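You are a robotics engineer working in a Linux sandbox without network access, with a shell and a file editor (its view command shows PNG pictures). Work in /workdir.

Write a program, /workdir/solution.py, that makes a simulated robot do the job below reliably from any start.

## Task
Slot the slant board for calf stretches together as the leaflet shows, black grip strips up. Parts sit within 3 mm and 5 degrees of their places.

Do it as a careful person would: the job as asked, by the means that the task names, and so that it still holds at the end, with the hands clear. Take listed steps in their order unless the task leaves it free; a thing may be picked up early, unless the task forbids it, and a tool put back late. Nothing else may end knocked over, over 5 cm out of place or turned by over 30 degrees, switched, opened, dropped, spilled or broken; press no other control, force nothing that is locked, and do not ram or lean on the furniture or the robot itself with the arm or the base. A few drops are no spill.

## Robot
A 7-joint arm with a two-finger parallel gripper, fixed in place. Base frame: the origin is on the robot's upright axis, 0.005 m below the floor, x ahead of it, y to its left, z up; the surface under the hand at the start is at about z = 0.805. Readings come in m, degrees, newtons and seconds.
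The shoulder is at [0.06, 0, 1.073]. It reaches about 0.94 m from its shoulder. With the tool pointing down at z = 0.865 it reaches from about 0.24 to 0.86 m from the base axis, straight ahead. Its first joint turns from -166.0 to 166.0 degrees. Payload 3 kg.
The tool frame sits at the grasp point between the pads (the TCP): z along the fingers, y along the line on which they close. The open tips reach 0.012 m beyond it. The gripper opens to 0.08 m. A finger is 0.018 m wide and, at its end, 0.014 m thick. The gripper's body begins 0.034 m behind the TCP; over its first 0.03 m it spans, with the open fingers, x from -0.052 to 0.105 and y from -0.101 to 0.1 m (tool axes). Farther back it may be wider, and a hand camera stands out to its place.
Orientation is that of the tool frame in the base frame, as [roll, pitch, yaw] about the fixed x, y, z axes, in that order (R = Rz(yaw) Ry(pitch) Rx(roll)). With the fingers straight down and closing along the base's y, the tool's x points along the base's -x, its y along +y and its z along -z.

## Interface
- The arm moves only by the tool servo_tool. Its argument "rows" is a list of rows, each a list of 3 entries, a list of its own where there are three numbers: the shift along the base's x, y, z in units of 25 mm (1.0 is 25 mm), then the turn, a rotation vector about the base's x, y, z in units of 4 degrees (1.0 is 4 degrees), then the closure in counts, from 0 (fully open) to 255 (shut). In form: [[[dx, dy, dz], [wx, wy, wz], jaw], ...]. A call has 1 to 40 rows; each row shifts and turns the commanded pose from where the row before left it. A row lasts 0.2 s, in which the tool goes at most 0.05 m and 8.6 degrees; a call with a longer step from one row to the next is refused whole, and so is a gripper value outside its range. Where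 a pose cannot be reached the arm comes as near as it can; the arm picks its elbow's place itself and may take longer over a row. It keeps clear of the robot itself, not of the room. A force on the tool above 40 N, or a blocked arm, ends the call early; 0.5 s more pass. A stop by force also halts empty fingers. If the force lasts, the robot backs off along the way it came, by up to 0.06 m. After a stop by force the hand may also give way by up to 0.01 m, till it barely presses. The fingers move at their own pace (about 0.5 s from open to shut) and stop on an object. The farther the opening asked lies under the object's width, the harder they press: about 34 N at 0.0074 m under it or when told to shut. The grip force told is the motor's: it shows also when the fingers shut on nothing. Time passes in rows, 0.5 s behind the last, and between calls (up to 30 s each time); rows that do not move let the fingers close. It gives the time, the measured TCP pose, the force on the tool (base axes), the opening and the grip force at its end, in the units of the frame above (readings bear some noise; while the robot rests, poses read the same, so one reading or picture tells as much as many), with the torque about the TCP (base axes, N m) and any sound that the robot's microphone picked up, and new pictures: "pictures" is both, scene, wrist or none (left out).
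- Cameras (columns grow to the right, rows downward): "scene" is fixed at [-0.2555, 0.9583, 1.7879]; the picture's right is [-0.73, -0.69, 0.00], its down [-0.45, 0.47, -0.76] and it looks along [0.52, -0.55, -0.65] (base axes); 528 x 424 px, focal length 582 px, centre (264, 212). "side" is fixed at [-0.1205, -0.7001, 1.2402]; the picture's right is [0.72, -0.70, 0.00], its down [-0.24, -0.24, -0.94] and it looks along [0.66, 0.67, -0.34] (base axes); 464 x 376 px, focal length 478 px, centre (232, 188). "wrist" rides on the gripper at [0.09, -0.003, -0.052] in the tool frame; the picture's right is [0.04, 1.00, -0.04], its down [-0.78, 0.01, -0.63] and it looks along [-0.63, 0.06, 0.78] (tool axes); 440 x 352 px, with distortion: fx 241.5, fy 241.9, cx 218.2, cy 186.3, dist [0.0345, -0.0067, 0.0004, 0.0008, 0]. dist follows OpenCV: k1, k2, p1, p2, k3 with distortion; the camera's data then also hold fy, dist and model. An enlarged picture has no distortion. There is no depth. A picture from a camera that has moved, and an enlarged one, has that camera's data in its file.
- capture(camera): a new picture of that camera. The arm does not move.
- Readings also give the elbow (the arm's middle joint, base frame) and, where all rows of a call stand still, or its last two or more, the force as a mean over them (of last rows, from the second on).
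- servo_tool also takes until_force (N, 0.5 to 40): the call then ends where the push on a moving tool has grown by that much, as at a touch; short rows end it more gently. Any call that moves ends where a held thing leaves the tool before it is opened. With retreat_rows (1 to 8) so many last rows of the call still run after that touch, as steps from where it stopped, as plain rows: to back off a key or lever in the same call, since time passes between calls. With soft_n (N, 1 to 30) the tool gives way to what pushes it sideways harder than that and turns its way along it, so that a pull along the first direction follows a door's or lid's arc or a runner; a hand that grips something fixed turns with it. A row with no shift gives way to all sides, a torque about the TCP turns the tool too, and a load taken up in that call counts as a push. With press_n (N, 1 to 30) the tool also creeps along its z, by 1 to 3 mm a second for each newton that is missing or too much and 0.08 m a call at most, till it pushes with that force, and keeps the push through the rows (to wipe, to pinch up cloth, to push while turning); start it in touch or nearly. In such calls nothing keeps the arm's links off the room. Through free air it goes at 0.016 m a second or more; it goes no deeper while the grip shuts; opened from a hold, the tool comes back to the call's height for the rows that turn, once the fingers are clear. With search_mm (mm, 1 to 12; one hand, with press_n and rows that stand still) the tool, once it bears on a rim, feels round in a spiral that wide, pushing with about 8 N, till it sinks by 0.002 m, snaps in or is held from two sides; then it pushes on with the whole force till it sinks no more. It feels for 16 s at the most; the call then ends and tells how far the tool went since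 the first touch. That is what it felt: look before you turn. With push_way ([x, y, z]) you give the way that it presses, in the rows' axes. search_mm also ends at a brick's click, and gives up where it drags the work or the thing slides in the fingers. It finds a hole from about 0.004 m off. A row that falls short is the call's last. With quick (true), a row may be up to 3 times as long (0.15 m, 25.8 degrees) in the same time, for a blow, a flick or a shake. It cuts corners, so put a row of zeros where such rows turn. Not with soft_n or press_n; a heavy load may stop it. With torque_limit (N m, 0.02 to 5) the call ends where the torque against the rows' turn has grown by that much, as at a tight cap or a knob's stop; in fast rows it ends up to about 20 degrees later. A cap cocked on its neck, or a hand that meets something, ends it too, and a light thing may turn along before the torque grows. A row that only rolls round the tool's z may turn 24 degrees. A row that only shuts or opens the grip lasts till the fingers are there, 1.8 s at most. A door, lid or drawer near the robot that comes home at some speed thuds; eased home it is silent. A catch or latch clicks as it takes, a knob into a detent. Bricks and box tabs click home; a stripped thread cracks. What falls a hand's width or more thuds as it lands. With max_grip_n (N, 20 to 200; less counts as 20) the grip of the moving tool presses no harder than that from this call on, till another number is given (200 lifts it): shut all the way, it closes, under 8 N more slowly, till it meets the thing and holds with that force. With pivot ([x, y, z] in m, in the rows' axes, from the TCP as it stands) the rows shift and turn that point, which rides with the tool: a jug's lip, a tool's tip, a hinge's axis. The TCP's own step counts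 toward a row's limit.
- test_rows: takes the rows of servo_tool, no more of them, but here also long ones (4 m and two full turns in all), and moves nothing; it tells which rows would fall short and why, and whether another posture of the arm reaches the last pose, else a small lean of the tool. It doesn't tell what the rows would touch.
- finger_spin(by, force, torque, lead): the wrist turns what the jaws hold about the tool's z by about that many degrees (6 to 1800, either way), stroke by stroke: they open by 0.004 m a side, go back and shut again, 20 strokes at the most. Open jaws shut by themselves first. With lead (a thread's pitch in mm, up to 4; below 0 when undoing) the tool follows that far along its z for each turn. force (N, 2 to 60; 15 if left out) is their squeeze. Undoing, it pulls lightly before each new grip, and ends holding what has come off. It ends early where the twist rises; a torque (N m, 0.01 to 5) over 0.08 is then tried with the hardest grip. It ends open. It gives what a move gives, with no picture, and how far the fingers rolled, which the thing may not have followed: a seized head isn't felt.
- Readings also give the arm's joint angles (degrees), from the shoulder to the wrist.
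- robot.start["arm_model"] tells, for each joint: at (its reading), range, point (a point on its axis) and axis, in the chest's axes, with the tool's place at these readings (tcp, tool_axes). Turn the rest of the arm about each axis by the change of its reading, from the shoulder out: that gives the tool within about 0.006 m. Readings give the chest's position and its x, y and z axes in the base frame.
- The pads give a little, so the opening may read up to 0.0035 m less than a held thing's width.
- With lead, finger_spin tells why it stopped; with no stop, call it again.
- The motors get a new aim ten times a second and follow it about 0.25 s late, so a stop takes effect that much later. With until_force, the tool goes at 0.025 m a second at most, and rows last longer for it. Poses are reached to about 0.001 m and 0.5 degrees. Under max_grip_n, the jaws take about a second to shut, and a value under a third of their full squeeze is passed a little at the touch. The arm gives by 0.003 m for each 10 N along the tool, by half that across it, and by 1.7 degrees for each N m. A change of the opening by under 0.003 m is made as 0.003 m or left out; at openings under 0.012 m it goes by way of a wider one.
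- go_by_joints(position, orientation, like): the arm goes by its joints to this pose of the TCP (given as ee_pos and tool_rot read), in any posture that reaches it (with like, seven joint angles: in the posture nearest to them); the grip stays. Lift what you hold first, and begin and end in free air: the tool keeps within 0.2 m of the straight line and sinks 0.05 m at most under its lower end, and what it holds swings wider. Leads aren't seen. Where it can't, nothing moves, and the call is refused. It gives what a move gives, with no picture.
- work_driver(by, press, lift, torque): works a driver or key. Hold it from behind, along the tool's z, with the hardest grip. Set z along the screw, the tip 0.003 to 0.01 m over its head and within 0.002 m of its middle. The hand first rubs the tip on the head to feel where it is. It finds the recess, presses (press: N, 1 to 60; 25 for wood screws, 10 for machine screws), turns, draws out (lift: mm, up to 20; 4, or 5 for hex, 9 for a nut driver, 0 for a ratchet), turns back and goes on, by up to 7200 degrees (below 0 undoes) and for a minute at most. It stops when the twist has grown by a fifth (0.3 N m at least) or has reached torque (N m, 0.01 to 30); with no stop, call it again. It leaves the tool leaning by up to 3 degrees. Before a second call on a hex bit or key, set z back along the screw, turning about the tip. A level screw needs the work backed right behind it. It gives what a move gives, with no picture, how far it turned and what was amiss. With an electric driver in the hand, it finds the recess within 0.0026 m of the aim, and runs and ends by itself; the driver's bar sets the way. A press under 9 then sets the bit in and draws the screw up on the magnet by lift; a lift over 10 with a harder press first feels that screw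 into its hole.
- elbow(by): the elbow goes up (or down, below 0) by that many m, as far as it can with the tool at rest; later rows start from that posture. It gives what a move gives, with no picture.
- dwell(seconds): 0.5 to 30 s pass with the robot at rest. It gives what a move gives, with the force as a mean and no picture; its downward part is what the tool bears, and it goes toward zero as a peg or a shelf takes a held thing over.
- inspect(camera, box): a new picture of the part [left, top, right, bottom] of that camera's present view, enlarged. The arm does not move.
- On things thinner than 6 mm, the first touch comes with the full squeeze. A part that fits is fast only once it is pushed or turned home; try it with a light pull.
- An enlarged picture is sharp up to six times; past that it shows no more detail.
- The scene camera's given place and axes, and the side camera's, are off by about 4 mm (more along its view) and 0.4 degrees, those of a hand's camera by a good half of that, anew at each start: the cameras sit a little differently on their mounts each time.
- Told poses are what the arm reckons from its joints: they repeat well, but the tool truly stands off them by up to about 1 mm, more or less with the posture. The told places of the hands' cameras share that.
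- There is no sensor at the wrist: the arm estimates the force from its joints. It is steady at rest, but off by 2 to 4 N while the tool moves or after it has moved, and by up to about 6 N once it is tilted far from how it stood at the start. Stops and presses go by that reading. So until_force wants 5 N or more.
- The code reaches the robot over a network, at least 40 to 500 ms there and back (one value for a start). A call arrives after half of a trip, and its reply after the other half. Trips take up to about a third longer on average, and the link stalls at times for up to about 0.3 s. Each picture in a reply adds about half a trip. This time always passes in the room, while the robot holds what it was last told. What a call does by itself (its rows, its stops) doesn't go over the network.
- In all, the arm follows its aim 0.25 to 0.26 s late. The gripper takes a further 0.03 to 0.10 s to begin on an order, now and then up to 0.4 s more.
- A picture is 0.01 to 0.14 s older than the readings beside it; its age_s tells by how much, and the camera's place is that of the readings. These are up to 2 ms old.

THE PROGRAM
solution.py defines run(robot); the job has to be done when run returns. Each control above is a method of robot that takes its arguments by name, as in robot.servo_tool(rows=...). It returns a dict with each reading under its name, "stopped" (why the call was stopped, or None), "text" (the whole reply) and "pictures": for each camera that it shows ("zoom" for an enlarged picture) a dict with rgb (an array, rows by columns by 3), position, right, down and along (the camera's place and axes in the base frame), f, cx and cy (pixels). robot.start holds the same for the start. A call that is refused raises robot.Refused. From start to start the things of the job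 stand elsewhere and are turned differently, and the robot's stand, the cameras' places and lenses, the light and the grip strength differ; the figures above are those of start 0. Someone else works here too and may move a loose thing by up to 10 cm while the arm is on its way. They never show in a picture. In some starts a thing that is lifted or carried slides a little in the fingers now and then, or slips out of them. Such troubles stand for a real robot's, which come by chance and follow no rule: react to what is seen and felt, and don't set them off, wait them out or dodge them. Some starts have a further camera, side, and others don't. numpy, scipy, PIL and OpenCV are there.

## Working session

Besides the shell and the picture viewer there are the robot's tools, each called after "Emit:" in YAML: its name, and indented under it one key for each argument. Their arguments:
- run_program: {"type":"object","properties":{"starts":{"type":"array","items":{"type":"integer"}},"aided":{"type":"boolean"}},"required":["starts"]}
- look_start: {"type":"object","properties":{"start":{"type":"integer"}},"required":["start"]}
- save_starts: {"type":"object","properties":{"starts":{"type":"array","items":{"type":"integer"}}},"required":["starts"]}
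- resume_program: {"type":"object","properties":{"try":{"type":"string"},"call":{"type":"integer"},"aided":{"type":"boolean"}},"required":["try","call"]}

Start 0 reads:
time_s: 0.0
ee_pos: [0.443, -0.1974, 1.0858]
tool_rot: [-180.0, 0.0, 180.0]
wrist_force: [0.0, 0.0, 0.0]
wrist_torque: [0.0, 0.0, 0.0]
gripper_width: 0.0801
finger_force: 0.1
joint angles: [-6.0, -22.2, -19.6, 138.4, -8.2, 62.9, -20.6]
elbow: [0.01, -0.0231, 1.395]
chest position: [0.0, 0.0002, 1.073]
chest axes: [[1.0, 0.0, 0.0], [0.0, 1.0, 0.0], [0.0, 0.0, 1.0]]
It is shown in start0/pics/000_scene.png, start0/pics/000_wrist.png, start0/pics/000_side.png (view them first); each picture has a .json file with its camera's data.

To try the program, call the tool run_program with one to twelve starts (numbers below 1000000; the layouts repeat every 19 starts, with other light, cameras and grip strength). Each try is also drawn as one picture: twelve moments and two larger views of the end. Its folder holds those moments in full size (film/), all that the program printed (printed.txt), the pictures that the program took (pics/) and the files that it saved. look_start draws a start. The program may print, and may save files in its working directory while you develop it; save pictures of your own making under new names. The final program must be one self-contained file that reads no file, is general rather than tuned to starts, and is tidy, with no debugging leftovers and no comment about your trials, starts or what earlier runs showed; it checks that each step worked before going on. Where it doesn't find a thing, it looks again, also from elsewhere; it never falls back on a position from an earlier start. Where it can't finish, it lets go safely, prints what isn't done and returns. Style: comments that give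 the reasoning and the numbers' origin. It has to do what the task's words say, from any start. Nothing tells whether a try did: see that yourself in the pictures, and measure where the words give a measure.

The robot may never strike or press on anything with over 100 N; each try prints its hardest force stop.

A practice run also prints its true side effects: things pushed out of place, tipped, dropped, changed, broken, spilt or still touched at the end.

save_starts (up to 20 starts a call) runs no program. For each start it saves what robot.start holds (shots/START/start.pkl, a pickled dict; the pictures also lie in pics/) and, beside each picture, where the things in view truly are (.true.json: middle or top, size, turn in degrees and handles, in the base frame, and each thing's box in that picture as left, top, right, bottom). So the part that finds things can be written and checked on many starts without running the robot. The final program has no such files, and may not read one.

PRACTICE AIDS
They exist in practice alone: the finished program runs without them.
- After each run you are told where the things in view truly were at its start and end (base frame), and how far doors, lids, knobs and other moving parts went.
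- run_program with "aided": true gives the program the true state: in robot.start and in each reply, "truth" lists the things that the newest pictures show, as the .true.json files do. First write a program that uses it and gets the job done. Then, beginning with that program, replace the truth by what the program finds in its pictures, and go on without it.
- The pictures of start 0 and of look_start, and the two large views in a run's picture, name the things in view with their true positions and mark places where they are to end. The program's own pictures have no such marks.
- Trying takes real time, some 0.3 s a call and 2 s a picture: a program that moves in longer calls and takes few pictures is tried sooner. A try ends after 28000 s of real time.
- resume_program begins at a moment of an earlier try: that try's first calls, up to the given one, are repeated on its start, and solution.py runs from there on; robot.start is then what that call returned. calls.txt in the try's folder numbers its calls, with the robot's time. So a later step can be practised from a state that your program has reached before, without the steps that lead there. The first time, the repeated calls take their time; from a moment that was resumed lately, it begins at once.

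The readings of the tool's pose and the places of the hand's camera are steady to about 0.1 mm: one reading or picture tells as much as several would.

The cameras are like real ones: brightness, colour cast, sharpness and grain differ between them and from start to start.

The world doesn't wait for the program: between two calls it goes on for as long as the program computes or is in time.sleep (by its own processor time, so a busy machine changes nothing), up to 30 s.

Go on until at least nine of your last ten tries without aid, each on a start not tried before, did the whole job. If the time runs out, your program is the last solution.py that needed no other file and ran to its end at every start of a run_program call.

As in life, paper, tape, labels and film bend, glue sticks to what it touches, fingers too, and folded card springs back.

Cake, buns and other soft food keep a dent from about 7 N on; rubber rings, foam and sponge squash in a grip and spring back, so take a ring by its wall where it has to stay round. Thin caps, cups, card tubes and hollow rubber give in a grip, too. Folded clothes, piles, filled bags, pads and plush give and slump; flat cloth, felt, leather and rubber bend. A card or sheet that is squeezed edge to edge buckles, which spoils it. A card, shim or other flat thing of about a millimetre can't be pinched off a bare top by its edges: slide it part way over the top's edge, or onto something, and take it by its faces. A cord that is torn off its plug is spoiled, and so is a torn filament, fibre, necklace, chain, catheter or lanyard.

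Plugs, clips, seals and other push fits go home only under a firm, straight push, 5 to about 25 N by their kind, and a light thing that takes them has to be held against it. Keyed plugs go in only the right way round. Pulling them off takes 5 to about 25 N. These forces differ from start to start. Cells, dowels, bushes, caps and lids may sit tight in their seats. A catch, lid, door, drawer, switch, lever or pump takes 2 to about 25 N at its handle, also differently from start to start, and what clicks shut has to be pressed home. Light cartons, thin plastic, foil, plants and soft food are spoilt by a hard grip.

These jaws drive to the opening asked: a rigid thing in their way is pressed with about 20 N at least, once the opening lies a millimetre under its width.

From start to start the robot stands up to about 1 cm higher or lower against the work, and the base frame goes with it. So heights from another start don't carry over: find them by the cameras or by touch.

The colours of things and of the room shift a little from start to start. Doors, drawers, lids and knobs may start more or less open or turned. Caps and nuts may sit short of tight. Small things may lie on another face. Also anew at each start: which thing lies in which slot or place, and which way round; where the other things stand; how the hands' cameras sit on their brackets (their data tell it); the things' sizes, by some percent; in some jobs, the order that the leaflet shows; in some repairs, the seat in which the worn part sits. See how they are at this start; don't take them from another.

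```bash
cd /workdir; ls -laR . | head -50; cat start0/pics/*.json; nproc; free -g; python3 -c "import cv2, scipy, numpy; print(cv2.__version__, scipy.__version__, numpy.__version__)"
```

```text
.:
total 16
drwxr-xr-x  4 agent agent 4096 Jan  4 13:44 .
drwxr-xr-x 22 root  root  4096 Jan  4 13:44 ..
drwxr-xr-x  2 agent agent 4096 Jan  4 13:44 pics
drwxr-xr-x  3 agent agent 4096 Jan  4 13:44 start0

./pics:
total 8
drwxr-xr-x 2 agent agent 4096 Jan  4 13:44 .
drwxr-xr-x 4 agent agent 4096 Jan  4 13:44 ..

./start0:
total 12
drwxr-xr-x 3 agent agent 4096 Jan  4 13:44 .
drwxr-xr-x 4 agent agent 4096 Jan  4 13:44 ..
drwxr-xr-x 2 agent agent 4096 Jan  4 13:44 pics

./start0/pics:
total 948
drwxr-xr-x 2 agent agent   4096 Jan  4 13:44 .
drwxr-xr-x 3 agent agent   4096 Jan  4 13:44 ..
-rw-r--r-- 1 agent agent    200 Jan  1  1970 000_scene.json
-rw-r--r-- 1 agent agent 427392 Jan  1  1970 000_scene.png
-rw-r--r-- 1 agent agent    200 Jan  1  1970 000_side.json
-rw-r--r-- 1 agent agent 280727 Jan  1  1970 000_side.png
-rw-r--r-- 1 agent agent    275 Jan  1  1970 000_wrist.json
-rw-r--r-- 1 agent agent 236623 Jan  1  1970 000_wrist.png
{"position": [-0.2555, 0.9583, 1.7879], "right": [-0.7268, -0.6868, 0.0], "down": [-0.4459, 0.4718, -0.7606], "along": [0.5224, -0.5528, -0.6492], "f": 582.5, "cx": 264.0, "cy": 212.0, "age_s": 0.067}{"position": [-0.1205, -0.7001, 1.2402], "right": [0.7157, -0.6984, 0.0], "down": [-0.2372, -0.2431, -0.9405], "along": [0.6569, 0.6731, -0.3397], "f": 478.4, "cx": 232.0, "cy": 188.0, "age_s": 0.107}{"position": [0.3525, -0.2006, 1.138], "right": [-0.0439, 0.9984, 0.0377], "down": [0.7763, 0.0103, 0.6303], "along": [0.6289, 0.0569, -0.7755], "f": 241.5, "cx": 218.2, "cy": 186.3, "fy": 241.9, "dist": [0.0345, -0.0067, 0.0004, 0.0008, 0], "model": "radial",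 "age_s": 0.03}2
               total        used        free      shared  buff/cache   available
Mem:               3           0           3           0           0           3
Swap:              0           0           0
4.12.0 1.16.1 2.3.5
```

View /workdir/start0/pics/000_scene.png

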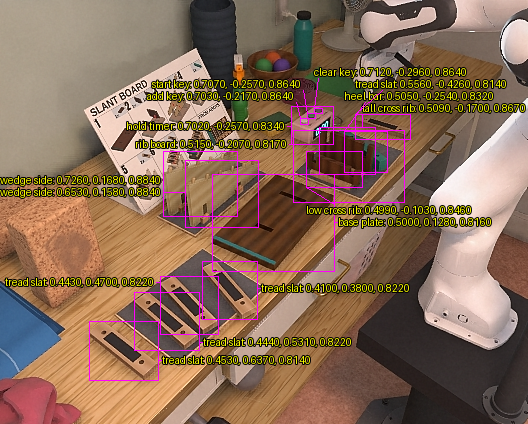

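View /workdir/start0/pics/000_wrist.png

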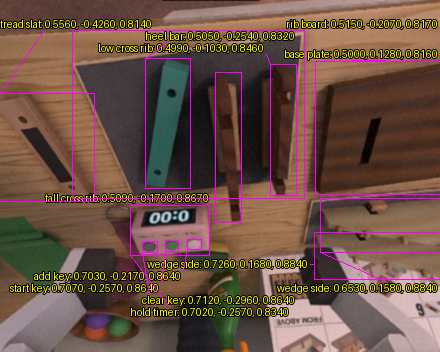

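View /workdir/start0/pics/000_side.png

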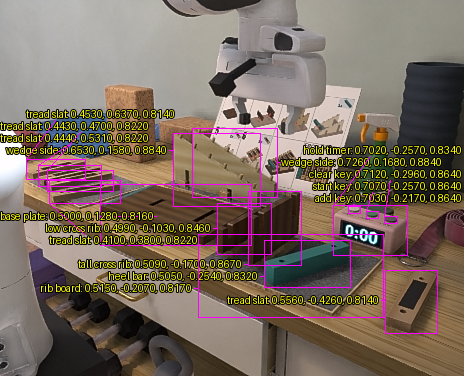

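Emit:
save_starts:
  starts: [0,1,2,3,4,5,6,7,8,9,10,11,12,13,14,15,16,17,18]

```text
shots/0: start.pkl, pics/000_scene.true.json, pics/000_wrist.true.json, pics/000_side.true.json
shots/1: start.pkl, pics/000_scene.true.json, pics/000_wrist.true.json, pics/000_side.true.json
shots/2: start.pkl, pics/000_scene.true.json, pics/000_wrist.true.json, pics/000_side.true.json
shots/3: start.pkl, pics/000_scene.true.json, pics/000_wrist.true.json, pics/000_side.true.json
shots/4: start.pkl, pics/000_scene.true.json, pics/000_wrist.true.json, pics/000_side.true.json
shots/5: start.pkl, pics/000_scene.true.json, pics/000_wrist.true.json, pics/000_side.true.json
shots/6: start.pkl, pics/000_scene.true.json, pics/000_wrist.true.json, pics/000_side.true.json
shots/7: start.pkl, pics/000_scene.true.json, pics/000_wrist.true.json, pics/000_side.true.json
shots/8: start.pkl, pics/000_scene.true.json, pics/000_wrist.true.json, pics/000_side.true.json
shots/9: start.pkl, pics/000_scene.true.json, pics/000_wrist.true.json, pics/000_side.true.json
shots/10: start.pkl, pics/000_scene.true.json, pics/000_wrist.true.json, pics/000_side.true.json
shots/11: start.pkl, pics/000_scene.true.json, pics/000_wrist.true.json, pics/000_side.true.json
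shots/12: start.pkl, pics/000_scene.true.json, pics/000_wrist.true.json, pics/000_side.true.json
shots/13: start.pkl, pics/000_scene.true.json, pics/000_wrist.true.json, pics/000_side.true.json
shots/14: start.pkl, pics/000_scene.true.json, pics/000_wrist.true.json, pics/000_side.true.json
shots/15: start.pkl, pics/000_scene.true.json, pics/000_wrist.true.json, pics/000_side.true.json
shots/16: start.pkl, pics/000_scene.true.json, pics/000_wrist.true.json, pics/000_side.true.json
shots/17: start.pkl, pics/000_scene.true.json, pics/000_wrist.true.json, pics/000_side.true.json
shots/18: start.pkl, pics/000_scene.true.json, pics/000_wrist.true.json, pics/000_side.true.json
```

Emit:
look_start:
  start: 1

```text
time_s: 0.0
ee_pos: [0.4196, -0.2167, 1.0614]
tool_rot: [-180.0, 0.0, -180.0]
wrist_force: [0.0, 0.0, 0.0]
wrist_torque: [0.0, 0.0, 0.0]
gripper_width: 0.0799
finger_force: 0.0
joint angles: [-1.4, -24.4, -28.0, 142.5, -12.9, 60.0, -20.6]
elbow: [-0.0052, -0.037, 1.391]
chest position: [-0.0, -0.0002, 1.0731]
chest axes: [[1.0, 0.0, 0.0], [0.0, 1.0, 0.0], [0.0, 0.0, 1.0]]
pictures: runs/002_start1/pics/000_scene.png, runs/002_start1/pics/000_wrist.png, runs/002_start1/pics/000_side.png
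```

```bash
cd /workdir; cat shots/0/pics/000_scene.true.json; echo; python3 -c "
import pickle
d=pickle.load(open('shots/0/start.pkl','rb'))
for k,v in d.items():
    if k=='pictures':
        for c,p in v.items(): print(c,{a:(b.shape if hasattr(b,'shape') and a=='rgb' else b) for a,b in p.items()})
    else: print(k,v)
"; ls -R shots/0 runs
```

```text
{"time_s": 0.0, "things": [{"name": "base plate", "centre": [0.5, 0.128, 0.816], "size": [0.305, 0.179, 0.021], "yaw": -78.0, "tilt": 0, "foot_top_z": [0.805, 0.826], "box": [212, 174, 334, 271]}, {"name": "low cross rib", "centre": [0.499, -0.103, 0.846], "size": [0.013, 0.162, 0.061], "yaw": 99.0, "tilt": 0, "foot_top_z": [0.816, 0.877], "box": [306, 151, 362, 187]}, {"name": "tall cross rib", "centre": [0.509, -0.17, 0.867], "size": [0.013, 0.162, 0.102], "yaw": 99.0, "tilt": 0, "foot_top_z": [0.816, 0.918], "box": [319, 127, 375, 174]}, {"name": "wedge side", "centre": [0.653, 0.158, 0.884], "size": [0.274, 0.013, 0.141], "yaw": 98.0, "tilt": 0, "foot_top_z": [0.814, 0.955], "box": [185, 160, 258, 227]}, {"name": "wedge side", "centre": [0.726, 0.168, 0.884], "size": [0.274, 0.013, 0.141], "yaw": 98.0, "tilt": 0, "foot_top_z": [0.814, 0.955], "box": [163, 151, 237, 216]}, {"name": "heel bar", "centre": [0.505, -0.254, 0.832], "size": [0.027, 0.168, 0.036], "yaw": 76.0, "tilt": 0, "foot_top_z": [0.814, 0.85], "box": [344, 131, 387, 172]}, {"name": "tread slat", "centre": [0.444, 0.531, 0.822], "size": [0.038, 0.168, 0.017], "yaw": 90.0, "tilt": 0, "foot_top_z": [0.813, 0.83], "box": [134, 292, 199, 350]}, {"name": "tread slat", "centre": [0.443, 0.47, 0.822], "size": [0.038, 0.168, 0.017], "yaw": 83.0, "tilt": 0, "foot_top_z": [0.813, 0.83], "box": [160, 276, 218, 334]}, {"name": "tread slat", "centre": [0.41, 0.38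, 0.822], "size": [0.038, 0.168, 0.017], "yaw": -102.0, "tilt": 0, "foot_top_z": [0.813, 0.83], "box": [202, 261, 257, 319]}, {"name": "tread slat", "centre": [0.453, 0.637, 0.814], "size": [0.038, 0.168, 0.017], "yaw": -86.0, "tilt": 0, "foot_top_z": [0.805, 0.822], "box": [89, 321, 158, 380]}, {"name": "tread slat", "centre": [0.556, -0.426, 0.814], "size": [0.038, 0.168, 0.017], "yaw": -78.0, "tilt": 0, "foot_top_z": [0.805, 0.822], "box": [355, 114, 410, 139]}, {"name": "rib board", "centre": [0.515, -0.207, 0.817], "size": [0.274, 0.216, 0.023], "yaw": -81.0, "tilt": 0, "foot_top_z": [0.805, 0.828], "box": [293, 130, 404, 202]}, {"name": "add key", "centre": [0.703, -0.217, 0.864], "moves": "slides", "axis": [0.0, 0.0, -1.0], "now": -0.0, "shut_open": [0.0, 0.002], "box": [300, 118, 308, 124]}, {"name": "start key", "centre": [0.707, -0.257, 0.864], "moves": "slides", "axis": [0.0, 0.0, -1.0], "now": -0.0, "shut_open": [0.0, 0.002], "box": [307, 113, 315, 118]}, {"name": "clear key", "centre": [0.712, -0.296, 0.864], "moves": "slides", "axis": [0.0, 0.0, -1.0], "now": -0.0, "shut_open": [0.0, 0.002], "box": [314, 108, 322, 113]}, {"name": "hold timer", "centre": [0.702, -0.257, 0.834], "size": [0.13, 0.07, 0.058], "yaw": -84.0, "tilt": 0, "foot_top_z": [0.805, 0.863], "box": [291, 106, 333, 144]}]}
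stopped None
text time_s: 0.0
ee_pos: [0.443, -0.1974, 1.0858]
tool_rot: [-180.0, 0.0, 180.0]
wrist_force: [0.0, 0.0, 0.0]
wrist_torque: [0.0, 0.0, 0.0]
gripper_width: 0.0801
finger_force: 0.1
joint angles: [-6.0, -22.2, -19.6, 138.4, -8.2, 62.9, -20.6]
elbow: [0.01, -0.0231, 1.395]
chest position: [0.0, 0.0002, 1.073]
chest axes: [[1.0, 0.0, 0.0], [0.0, 1.0, 0.0], [0.0, 0.0, 1.0]]
time_s 0.0
ee_pos [0.443, -0.1974, 1.0858]
tool_rot [-180.0, 0.0, 180.0]
wrist_force [0.0, 0.0, 0.0]
wrist_torque [0.0, 0.0, 0.0]
gripper_width 0.0801
finger_force 0.1
joint angles [-6.0, -22.2, -19.6, 138.4, -8.2, 62.9, -20.6]
elbow [0.01, -0.0231, 1.395]
chest position [0.0, 0.0002, 1.073]
chest axes [[1.0, 0.0, 0.0], [0.0, 1.0, 0.0], [0.0, 0.0, 1.0]]
scene {'position': array([-0.2555,  0.9583,  1.7879]), 'right': array([-0.7268, -0.6868,  0.    ]), 'down': array([-0.4459,  0.4718, -0.7606]), 'along': array([ 0.5224, -0.5528, -0.6492]), 'f': 582.5, 'cx': 264.0, 'cy': 212.0, 'age_s': 0.067, 'rgb': (424, 528, 3)}
wrist {'position': array([ 0.3525, -0.2006,  1.138 ]), 'right': array([-0.0439,  0.9984,  0.0377]), 'down': array([0.7763, 0.0103, 0.6303]), 'along': array([ 0.6289,  0.0569, -0.7755]), 'f': 241.5, 'cx': 218.2, 'cy': 186.3, 'fy': 241.9, 'dist': array([ 0.0345, -0.0067,  0.0004,  0.0008,  0.    ]), 'model': 'radial', 'age_s': 0.03, 'rgb': (352, 440, 3)}
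side {'position': array([-0.1205, -0.7001,  1.2402]), 'right': array([ 0.7157, -0.6984,  0.    ]), 'down': array([-0.2372, -0.2431, -0.9405]), 'along': array([ 0.6569,  0.6731, -0.3397]), 'f': 478.4, 'cx': 232.0, 'cy': 188.0, 'age_s': 0.107, 'rgb': (376, 464, 3)}
arm_model {'at': [-6.04, -22.22, -19.63, 138.38, -8.18, 62.91, -20.55], 'range': [[-164.0, 164.0], [-99.0, 99.0], [-164.0, 164.0], [6.0, 174.0], [-164.0, 164.0], [-33.0, 179.0], [-209.0, 119.0]], 'point': [[0.06, 0.0, 0.0], [0.06, 0.0, 0.0], [-0.0588, 0.0126, 0.2925], [0.0098, -0.0226, 0.3219], [0.3606, -0.1667, 0.2197], [0.3606, -0.1667, 0.2197], [0.4429, -0.1975, 0.1127]], 'axis': [[0.0, 0.0, 1.0], [0.1052, 0.9945, 0.0], [-0.3761, 0.0398, 0.9257], [0.4084, 0.9039, 0.1271], [0.8336, -0.3126, -0.4555], [0.3513, 0.9363, 0.0005], [0.0, 0.0005, -1.0]], 'slides': [False, False, False, False, False, False, False], 'tcp': [0.4429, -0.1975, 0.0127], 'tool_axes': [[-1.0, 0.0002, 0.0], [0.0002, 1.0, 0.0005], [0.0, 0.0005, -1.0]]}
runs:
002_start1

runs/002_start1:
pics

runs/002_start1/pics:
000_scene.json
000_scene.png
000_side.json
000_side.png
000_wrist.json
000_wrist.png

shots/0:
pics
start.pkl

shots/0/pics:
000_scene.json
000_scene.png
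000_scene.true.json
000_side.json
000_side.png
000_side.true.json
000_wrist.json
000_wrist.png
000_wrist.true.json
```

View /workdir/runs/002_start1/pics/000_scene.png

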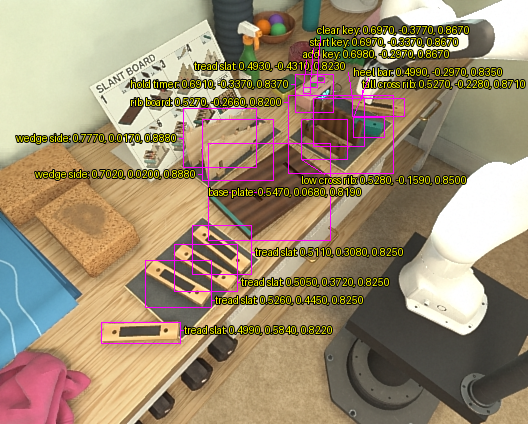

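```bash
cd /workdir; cat > tab.py <<'E'
import json,pickle,numpy as np,cv2,sys
ims=[]
for s in range(19):
    d=pickle.load(open(f'shots/{s}/start.pkl','rb'))
    th={}
    for c in d['pictures']:
        for t in json.load(open(f'shots/{s}/pics/000_{c}.true.json'))['things']:
            th[(t['name'],tuple(t['centre']))]=t
    print('==',s,d['ee_pos'],list(d['pictures']), d['pictures']['scene']['position'], d['pictures']['scene']['f'])
    for t in th.values():
        if 'size' in t and (s<3 or t['name'] in('base plate',)): print('  ',t['name'],t['centre'],t['size'],t['yaw'],t['tilt'],t['foot_top_z'])
    ims.append(cv2.resize(d['pictures']['scene']['rgb'][...,::-1],(528,424)))
ims.append(ims[0]*0)
for k in range(0,18,9):
    cv2.imwrite(f'pics/m{k}.png',np.vstack([np.hstack(ims[k+3*r:k+3*r+3]) for r in range(3)]))
E
python3 tab.py
cat > solution.py <<'E'
import numpy as np
def run(robot):
    r=robot.inspect(camera='scene',box=[80,40,260,220])
    print(r['text'])
    print({k:(v if k!='rgb' else v.shape) for k,v in r['pictures']['zoom'].items()})
    r=robot.inspect(camera='scene',box=[85,80,175,160])
    r=robot.inspect(camera='scene',box=[140,50,230,130])
    r=robot.inspect(camera='scene',box=[110,120,200,200])
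    r=robot.inspect(camera='scene',box=[160,95,250,175])
    r=robot.inspect(camera='scene',box=[205,165,340,275])
    r=robot.inspect(camera='side',box=[165,120,290,220])
    r=robot.inspect(camera='side',box=[210,180,360,300])
    r=robot.go_by_joints(position=[0.55,0.16,1.15],orientation=[180,-15,180])
    print(r['text'])
    r=robot.capture(camera='wrist')
    print(r['text'])
    r=robot.inspect(camera='wrist',box=[0,0,440,352])
    print(r['text'])
    print({k:(v if k!='rgb' else v.shape) for k,v in r['pictures']['zoom'].items()})
    r=robot.inspect(camera='wrist',box=[110,60,330,236])
    print({k:(v if k!='rgb' else v.shape) for k,v in r['pictures']['zoom'].items()})
E
```

```text
== 0 [0.443, -0.1974, 1.0858] ['scene', 'wrist', 'side'] [-0.2555  0.9583  1.7879] 582.5
   base plate [0.5, 0.128, 0.816] [0.305, 0.179, 0.021] -78.0 0 [0.805, 0.826]
   low cross rib [0.499, -0.103, 0.846] [0.013, 0.162, 0.061] 99.0 0 [0.816, 0.877]
   tall cross rib [0.509, -0.17, 0.867] [0.013, 0.162, 0.102] 99.0 0 [0.816, 0.918]
   wedge side [0.653, 0.158, 0.884] [0.274, 0.013, 0.141] 98.0 0 [0.814, 0.955]
   wedge side [0.726, 0.168, 0.884] [0.274, 0.013, 0.141] 98.0 0 [0.814, 0.955]
   heel bar [0.505, -0.254, 0.832] [0.027, 0.168, 0.036] 76.0 0 [0.814, 0.85]
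   tread slat [0.444, 0.531, 0.822] [0.038, 0.168, 0.017] 90.0 0 [0.813, 0.83]
   tread slat [0.443, 0.47, 0.822] [0.038, 0.168, 0.017] 83.0 0 [0.813, 0.83]
   tread slat [0.41, 0.38, 0.822] [0.038, 0.168, 0.017] -102.0 0 [0.813, 0.83]
   tread slat [0.453, 0.637, 0.814] [0.038, 0.168, 0.017] -86.0 0 [0.805, 0.822]
   tread slat [0.556, -0.426, 0.814] [0.038, 0.168, 0.017] -78.0 0 [0.805, 0.822]
   rib board [0.515, -0.207, 0.817] [0.274, 0.216, 0.023] -81.0 0 [0.805, 0.828]
   hold timer [0.702, -0.257, 0.834] [0.13, 0.07, 0.058] -84.0 0 [0.805, 0.863]
== 1 [0.4196, -0.2167, 1.0614] ['scene', 'wrist', 'side'] [0.0686 0.6501 1.7523] 413.8
   base plate [0.547, 0.068, 0.819] [0.31, 0.182, 0.021] -98.0 0 [0.808, 0.83]
   low cross rib [0.528, -0.159, 0.85] [0.013, 0.165, 0.062] 87.0 0 [0.819, 0.881]
   tall cross rib [0.527, -0.228, 0.871] [0.013, 0.165, 0.104] 89.0 0 [0.819, 0.923]
   wedge side [0.702, 0.02, 0.888] [0.278, 0.013, 0.143] 88.0 0 [0.817, 0.96]
   wedge side [0.777, 0.017, 0.888] [0.278, 0.013, 0.143] 88.0 0 [0.817, 0.96]
   heel bar [0.499, -0.297, 0.835] [0.028, 0.171, 0.036] 113.0 0 [0.817, 0.853]
   tread slat [0.499, 0.584, 0.822] [0.038, 0.171, 0.017] -48.0 4 [0.808, 0.836]
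   tread slat [0.526, 0.445, 0.825] [0.038, 0.171, 0.017] 100.0 0 [0.817, 0.834]
   tread slat [0.505, 0.372, 0.825] [0.038, 0.171, 0.017] 97.0 0 [0.817, 0.834]
   tread slat [0.511, 0.308, 0.825] [0.038, 0.171, 0.017] 90.0 0 [0.817, 0.834]
   tread slat [0.493, -0.431, 0.823] [0.038, 0.171, 0.017] 121.0 6 [0.808, 0.837]
   rib board [0.527, -0.266, 0.82] [0.278, 0.219, 0.024] -91.0 0 [0.808, 0.832]
   hold timer [0.691, -0.337, 0.837] [0.13, 0.07, 0.058] -91.0 0 [0.808, 0.866]
== 2 [0.0432, 0.4555, 1.0869] ['scene', 'wrist', 'side'] [ 0.7177 -0.3382  1.6978] 357.4
   base plate [0.459, 0.376, 0.809] [0.308, 0.181, 0.021] -50.0 0 [0.798, 0.819]
   low cross rib [0.635, 0.239, 0.84] [0.013, 0.164, 0.062] 122.0 0 [0.809, 0.87]
   tall cross rib [0.672, 0.181, 0.86] [0.013, 0.164, 0.103] 122.0 0 [0.809, 0.912]
   wedge side [0.597, 0.496, 0.878] [0.276, 0.013, 0.142] 126.0 0 [0.807, 0.949]
   wedge side [0.657, 0.54, 0.878] [0.276, 0.013, 0.142] 126.0 0 [0.807, 0.949]
   heel bar [0.713, 0.102, 0.825] [0.028, 0.17, 0.036] -60.0 0 [0.807, 0.843]
   tread slat [0.131, 0.733, 0.812] [0.038, 0.17, 0.017] -91.0 4 [0.798, 0.825]
   tread slat [0.231, 0.647, 0.815] [0.038, 0.17, 0.017] 157.0 0 [0.806, 0.823]
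   tread slat [0.308, 0.617, 0.815] [0.038, 0.17, 0.017] 146.0 0 [0.806, 0.823]
   tread slat [0.331, 0.553, 0.815] [0.038, 0.17, 0.017] 142.0 0 [0.806, 0.823]
   tread slat [0.746, -0.018, 0.813] [0.038, 0.17, 0.017] 54.0 4 [0.798, 0.828]
   tread board [0.274, 0.632, 0.802] [0.261, 0.202, 0.008] -44.0 0 [0.798, 0.806]
== 3 [0.4233, 0.0492, 1.1294] ['scene', 'wrist', 'side'] [-0.6918  0.8687  1.7249] 582.5
   base plate [0.385, 0.385, 0.804] [0.276, 0.162, 0.019] -68.0 0 [0.795, 0.814]
== 4 [0.2786, 0.2538, 1.1251] ['scene', 'wrist', 'side'] [0.3374 0.7452 1.8156] 382.7
   base plate [0.598, 0.149, 0.819] [0.292, 0.171, 0.02] -88.0 0 [0.809, 0.829]
== 5 [0.2244, 0.4345, 1.0889] ['scene', 'wrist', 'side'] [ 0.2373 -0.7126  1.9098] 517.7
   base plate [0.525, 0.199, 0.804] [0.296, 0.174, 0.02] -85.0 0 [0.794, 0.815]
== 6 [0.2, 0.4139, 1.0924] ['scene', 'wrist', 'side'] [ 0.2749 -0.5129  1.6975] 362.8
   base plate [0.517, 0.173, 0.808] [0.279, 0.164, 0.019] -82.0 0 [0.799, 0.818]
== 7 [0.3979, 0.1016, 1.1074] ['scene', 'wrist', 'side'] [ 0.2003 -0.5657  1.7524] 402.4
   base plate [0.443, 0.066, 0.801] [0.271, 0.159, 0.019] -91.0 0 [0.792, 0.811]
== 8 [0.1007, 0.3751, 1.0908] ['scene', 'wrist', 'side'] [ 0.4338 -0.4383  1.5618] 433.4
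   base plate [0.357, 0.325, 0.805] [0.284, 0.166, 0.02] -52.0 0 [0.796, 0.815]
== 9 [0.4006, 0.09, 1.1091] ['scene', 'wrist', 'side'] [ 0.6487 -0.573   1.7639] 349.9
   base plate [0.527, 0.077, 0.814] [0.283, 0.166, 0.019] -79.0 0 [0.804, 0.823]
== 10 [0.4903, 0.0542, 1.149] ['scene', 'wrist', 'side'] [-0.4476  0.8555  1.9235] 535.4
   base plate [0.457, 0.355, 0.814] [0.283, 0.166, 0.02] -41.0 0 [0.804, 0.824]
== 11 [0.2999, 0.3811, 1.1113] ['scene', 'wrist', 'side'] [ 0.4376 -0.5404  1.5819] 434.6
   base plate [0.381, 0.291, 0.809] [0.287, 0.168, 0.02] 127.0 0 [0.799, 0.818]
== 12 [0.3494, 0.3406, 1.0613] ['scene', 'wrist', 'side'] [-0.4601  0.4694  1.5234] 481.2
   base plate [0.317, 0.48, 0.81] [0.305, 0.179, 0.021] -53.0 0 [0.799, 0.821]
== 13 [0.5099, 0.0435, 1.1195] ['scene', 'wrist', 'side'] [-0.6297  0.619   1.7956] 582.5
   base plate [0.506, 0.336, 0.803] [0.307, 0.18, 0.021] -45.0 0 [0.792, 0.813]
== 14 [0.4233, 0.1758, 1.1143] ['scene', 'wrist', 'side'] [-0.2486  0.9158  1.5926] 387.4
   base plate [0.451, 0.465, 0.813] [0.301, 0.177, 0.021] -48.0 0 [0.803, 0.823]
== 15 [0.4038, 0.3408, 1.0551] ['scene', 'wrist', 'side'] [ 0.1676 -0.6678  1.6687] 370.8
   base plate [0.559, 0.037, 0.81] [0.27, 0.159, 0.019] -98.0 0 [0.801, 0.819]
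== 16 [0.3888, -0.002, 1.0849] ['scene', 'wrist', 'side'] [0.116  0.8296 1.6035] 431.3
   base plate [0.469, 0.068, 0.805] [0.287, 0.168, 0.02] -90.0 0 [0.795, 0.814]
== 17 [0.0469, 0.3879, 1.1504] ['scene', 'wrist', 'side'] [ 0.4659 -0.2875  1.7714] 398.0
   base plate [0.349, 0.416, 0.814] [0.268, 0.157, 0.018] -39.0 0 [0.804, 0.823]
== 18 [0.2837, 0.4824, 1.1272] ['scene', 'wrist', 'side'] [ 0.4775 -0.315   1.7177] 472.2
   base plate [0.363, 0.408, 0.813] [0.286, 0.167, 0.02] -49.0 0 [0.803, 0.823]
```

Emit:
run_program:
  starts: [0]
  aided: true

```text
start 0: the program ran to its end; ended at 7 s after 12 calls; force stops 0; side effects: none; picture: runs/003_start0/film.png
truly, at the start (base frame, m): base plate middle [0.5, 0.128, 0.816], turned -78.0 degrees; low cross rib middle [0.499, -0.103, 0.846], turned 99.0 degrees; tall cross rib middle [0.509, -0.17, 0.867], turned 99.0 degrees; wedge side middle [0.653, 0.158, 0.884], turned 98.0 degrees; wedge side middle [0.726, 0.168, 0.884], turned 98.0 degrees; heel bar middle [0.505, -0.254, 0.832], turned 76.0 degrees; tread slat middle [0.444, 0.531, 0.822], turned 90.0 degrees; tread slat middle [0.443, 0.47, 0.822], turned 83.0 degrees; tread slat middle [0.41, 0.38, 0.822], turned -102.0 degrees; tread slat middle [0.453, 0.637, 0.814], turned -86.0 degrees; tread slat middle [0.556, -0.426, 0.814], turned -78.0 degrees; rib board middle [0.515, -0.207, 0.817], turned -81.0 degrees; add key middle [0.703, -0.217, 0.864], slid to -0.0 (shut 0.0, open 0.002); start key middle [0.707, -0.257, 0.864], slid to -0.0 (shut 0.0, open 0.002); clear key middle [0.712, -0.296, 0.864], slid to -0.0 (shut 0.0, open 0.002); hold timer middle [0.702, -0.257, 0.834], turned -84.0 degrees
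truly, at the end (base frame, m): base plate middle [0.5, 0.128, 0.816], turned -78.0 degrees; low cross rib middle [0.499, -0.103, 0.846], turned 99.0 degrees; tall cross rib middle [0.509, -0.17, 0.867], turned 99.0 degrees; wedge side middle [0.653, 0.158, 0.884], turned 98.0 degrees; wedge side middle [0.726, 0.168, 0.884], turned 98.0 degrees; heel bar middle [0.505, -0.254, 0.832], turned 76.0 degrees; tread slat middle [0.444, 0.531, 0.822], turned 90.0 degrees; tread slat middle [0.443, 0.47, 0.822], turned 83.0 degrees; tread slat middle [0.41, 0.38, 0.822], turned -102.0 degrees; tread slat middle [0.453, 0.637, 0.814], turned -86.0 degrees; tread slat middle [0.556, -0.426, 0.814], turned -78.0 degrees; wedge board middle [0.69, 0.163, 0.818], turned -82.0 degrees; slant board leaflet middle [0.89, 0.153, 0.938], turned -81.0 degrees
truly, parts that move: add key slides from 0 (shut) to 2 (open) mm: -0 at the start, -0 to -0 on the way, -0 at the end; start key slides from 0 (shut) to 2 (open) mm: -0 at the start, -0 to -0 on the way, -0 at the end; clear key slides from 0 (shut) to 2 (open) mm: -0 at the start, -0 to -0 on the way, -0 at the end
2.36 times; it has an f, cx and cy of its own
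{'position': array([-0.2555,  0.9583,  1.7879]), 'right': array([-0.7268, -0.6868,  0.    ]), 'down': array([-0.4459,  0.4718, -0.7606]), 'along': array([ 0.5224, -0.5528, -0.6492]), 'f': 1372.0, 'cx': 485.4, 'cy': 405.2, 'age_s': 0.104, 'rgb': (424, 528, 3)}
time_s: 5.8
ee_pos: [0.5499, 0.1586, 1.1504]
tool_rot: [180.0, -14.9, 179.8]
wrist_force: [-0.1, -0.8, -1.6]
wrist_torque: [0.04, 0.08, 0.05]
gripper_width: 0.0801
finger_force: 0.0
joint angles: [12.3, 1.0, 4.0, 103.4, 4.1, 89.9, 15.9]
elbow: [0.1449, 0.024, 1.388]
chest position: [0.0, 0.0002, 1.073]
chest axes: [[1.0, 0.0, 0.0], [0.0, 1.0, 0.0], [0.0, 0.0, 1.0]]
taken
1.01 times; it has an f, cx and cy of its own
{'position': array([0.476 , 0.1558, 1.2241]), 'right': array([-0.0306,  0.9984,  0.0472]), 'down': array([0.9122, 0.0086, 0.4097]), 'along': array([ 0.4086,  0.0556, -0.911 ]), 'f': 245.0, 'cx': 218.6, 'cy': 185.3, 'age_s': 0.035, 'rgb': (351, 440, 3)}
{'position': array([0.476 , 0.1558, 1.2241]), 'right': array([-0.0306,  0.9984,  0.0472]), 'down': array([0.9122, 0.0086, 0.4097]), 'along': array([ 0.4085,  0.0556, -0.911 ]), 'f': 485.1, 'cx': 216.6, 'cy': 251.1, 'age_s': 0.054, 'rgb': (351, 440, 3)}
```

View /workdir/pics/m0.png

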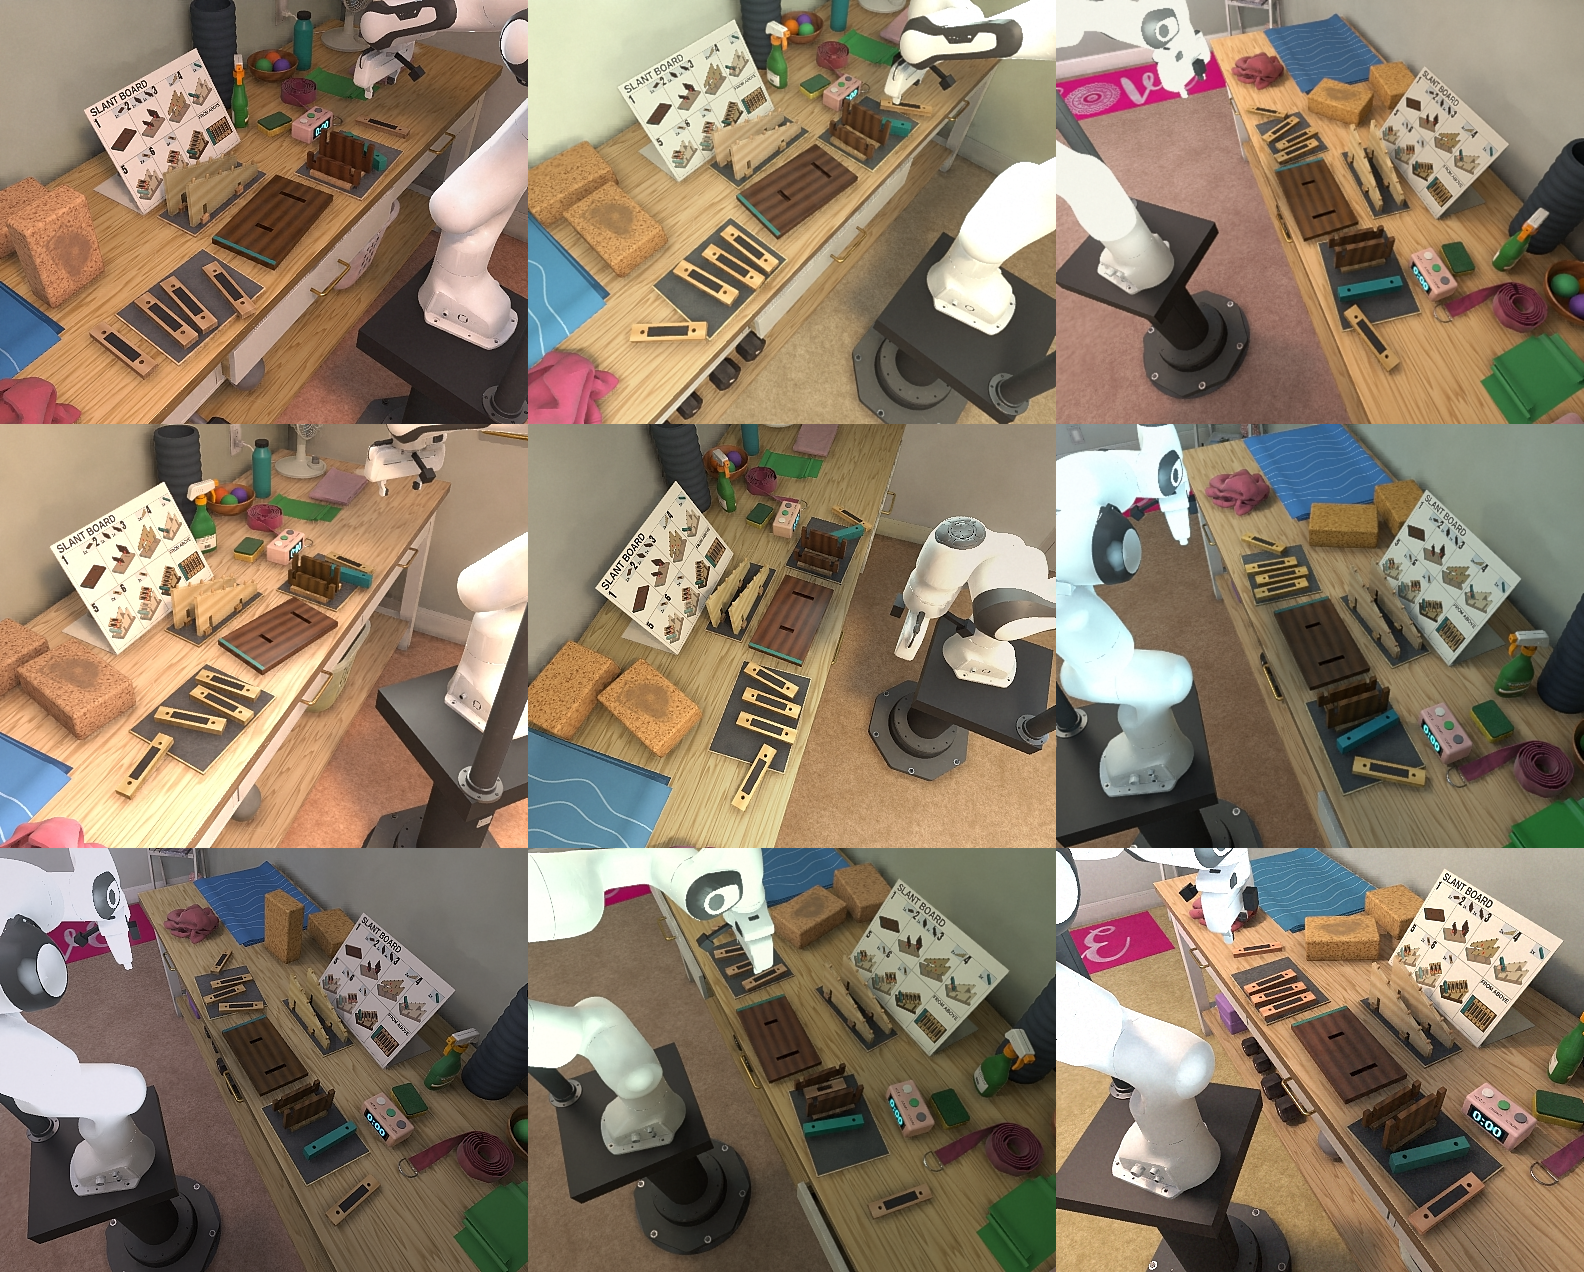

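View /workdir/pics/m9.png

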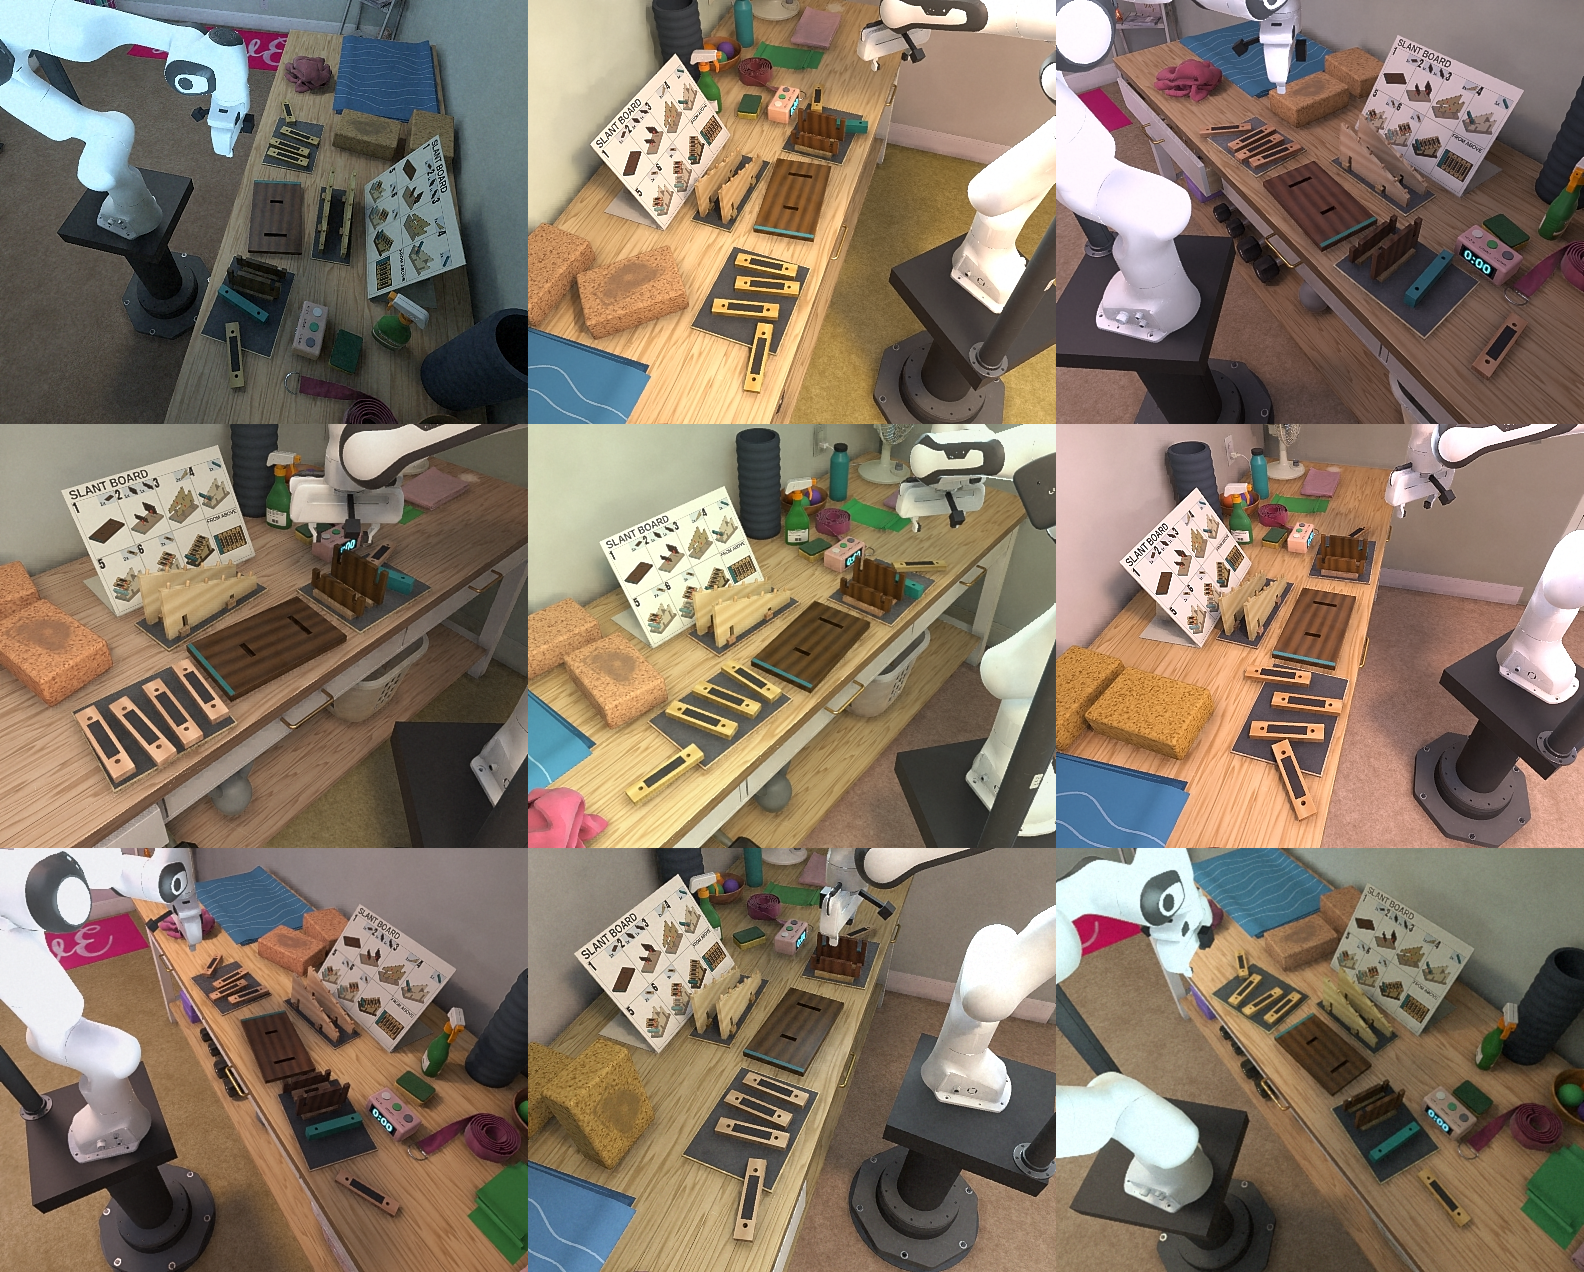

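```bash
cd /workdir; ls runs/003_start0 runs/003_start0/*; cat runs/003_start0/calls.txt; cat > mont.py <<'E'
import sys,cv2,numpy as np
def mont(files,out,cols=3,scale=1.0):
    ims=[cv2.imread(f) if isinstance(f,str) else f for f in files]
    h=max(i.shape[0] for i in ims);w=max(i.shape[1] for i in ims)
    rows=(len(ims)+cols-1)//cols
    M=np.zeros((rows*h,cols*w,3),np.uint8)
    for k,i in enumerate(ims):
        M[k//cols*h:k//cols*h+i.shape[0],k%cols*w:k%cols*w+i.shape[1]]=i
    if scale!=1: M=cv2.resize(M,None,fx=scale,fy=scale,interpolation=cv2.INTER_CUBIC if scale>1 else cv2.INTER_AREA)
    cv2.imwrite(out,M)
if __name__=='__main__':
    mont(sys.argv[4:],sys.argv[1],int(sys.argv[2]),float(sys.argv[3]))
E
python3 mont.py pics/a.png 3 1 $(ls runs/003_start0/pics/*.png | tail -n +4| sed -n '1p;6,11p')
```

```text
runs/003_start0/calls.txt
runs/003_start0/film.png
runs/003_start0/printed.txt
runs/003_start0/solution.py

runs/003_start0:
calls.txt
film
film.png
pics
printed.txt
solution.py

runs/003_start0/film:
00_0s.png
01_0s.png
02_0s.png
03_6s.png
04_6s.png
05_6s.png
06_6s.png
07_6s.png
08_6s.png
09_7s.png
10_7s.png
11_7s.png

runs/003_start0/pics:
000_scene.json
000_scene.png
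000_side.json
000_side.png
000_wrist.json
000_wrist.png
001_zoom.json
001_zoom.png
002_zoom.json
002_zoom.png
003_zoom.json
003_zoom.png
004_zoom.json
004_zoom.png
005_zoom.json
005_zoom.png
006_zoom.json
006_zoom.png
007_zoom.json
007_zoom.png
008_zoom.json
008_zoom.png
011_wrist.json
011_wrist.png
012_zoom.json
012_zoom.png
013_zoom.json
013_zoom.png
1 0.2 s inspect
2 0.6 s inspect
3 1.0 s inspect
4 1.4 s inspect
5 1.8 s inspect
6 2.2 s inspect
7 2.6 s inspect
8 3.0 s inspect
9 5.8 s go_by_joints
10 6.2 s capture
11 6.6 s inspect
12 7.0 s inspect
```

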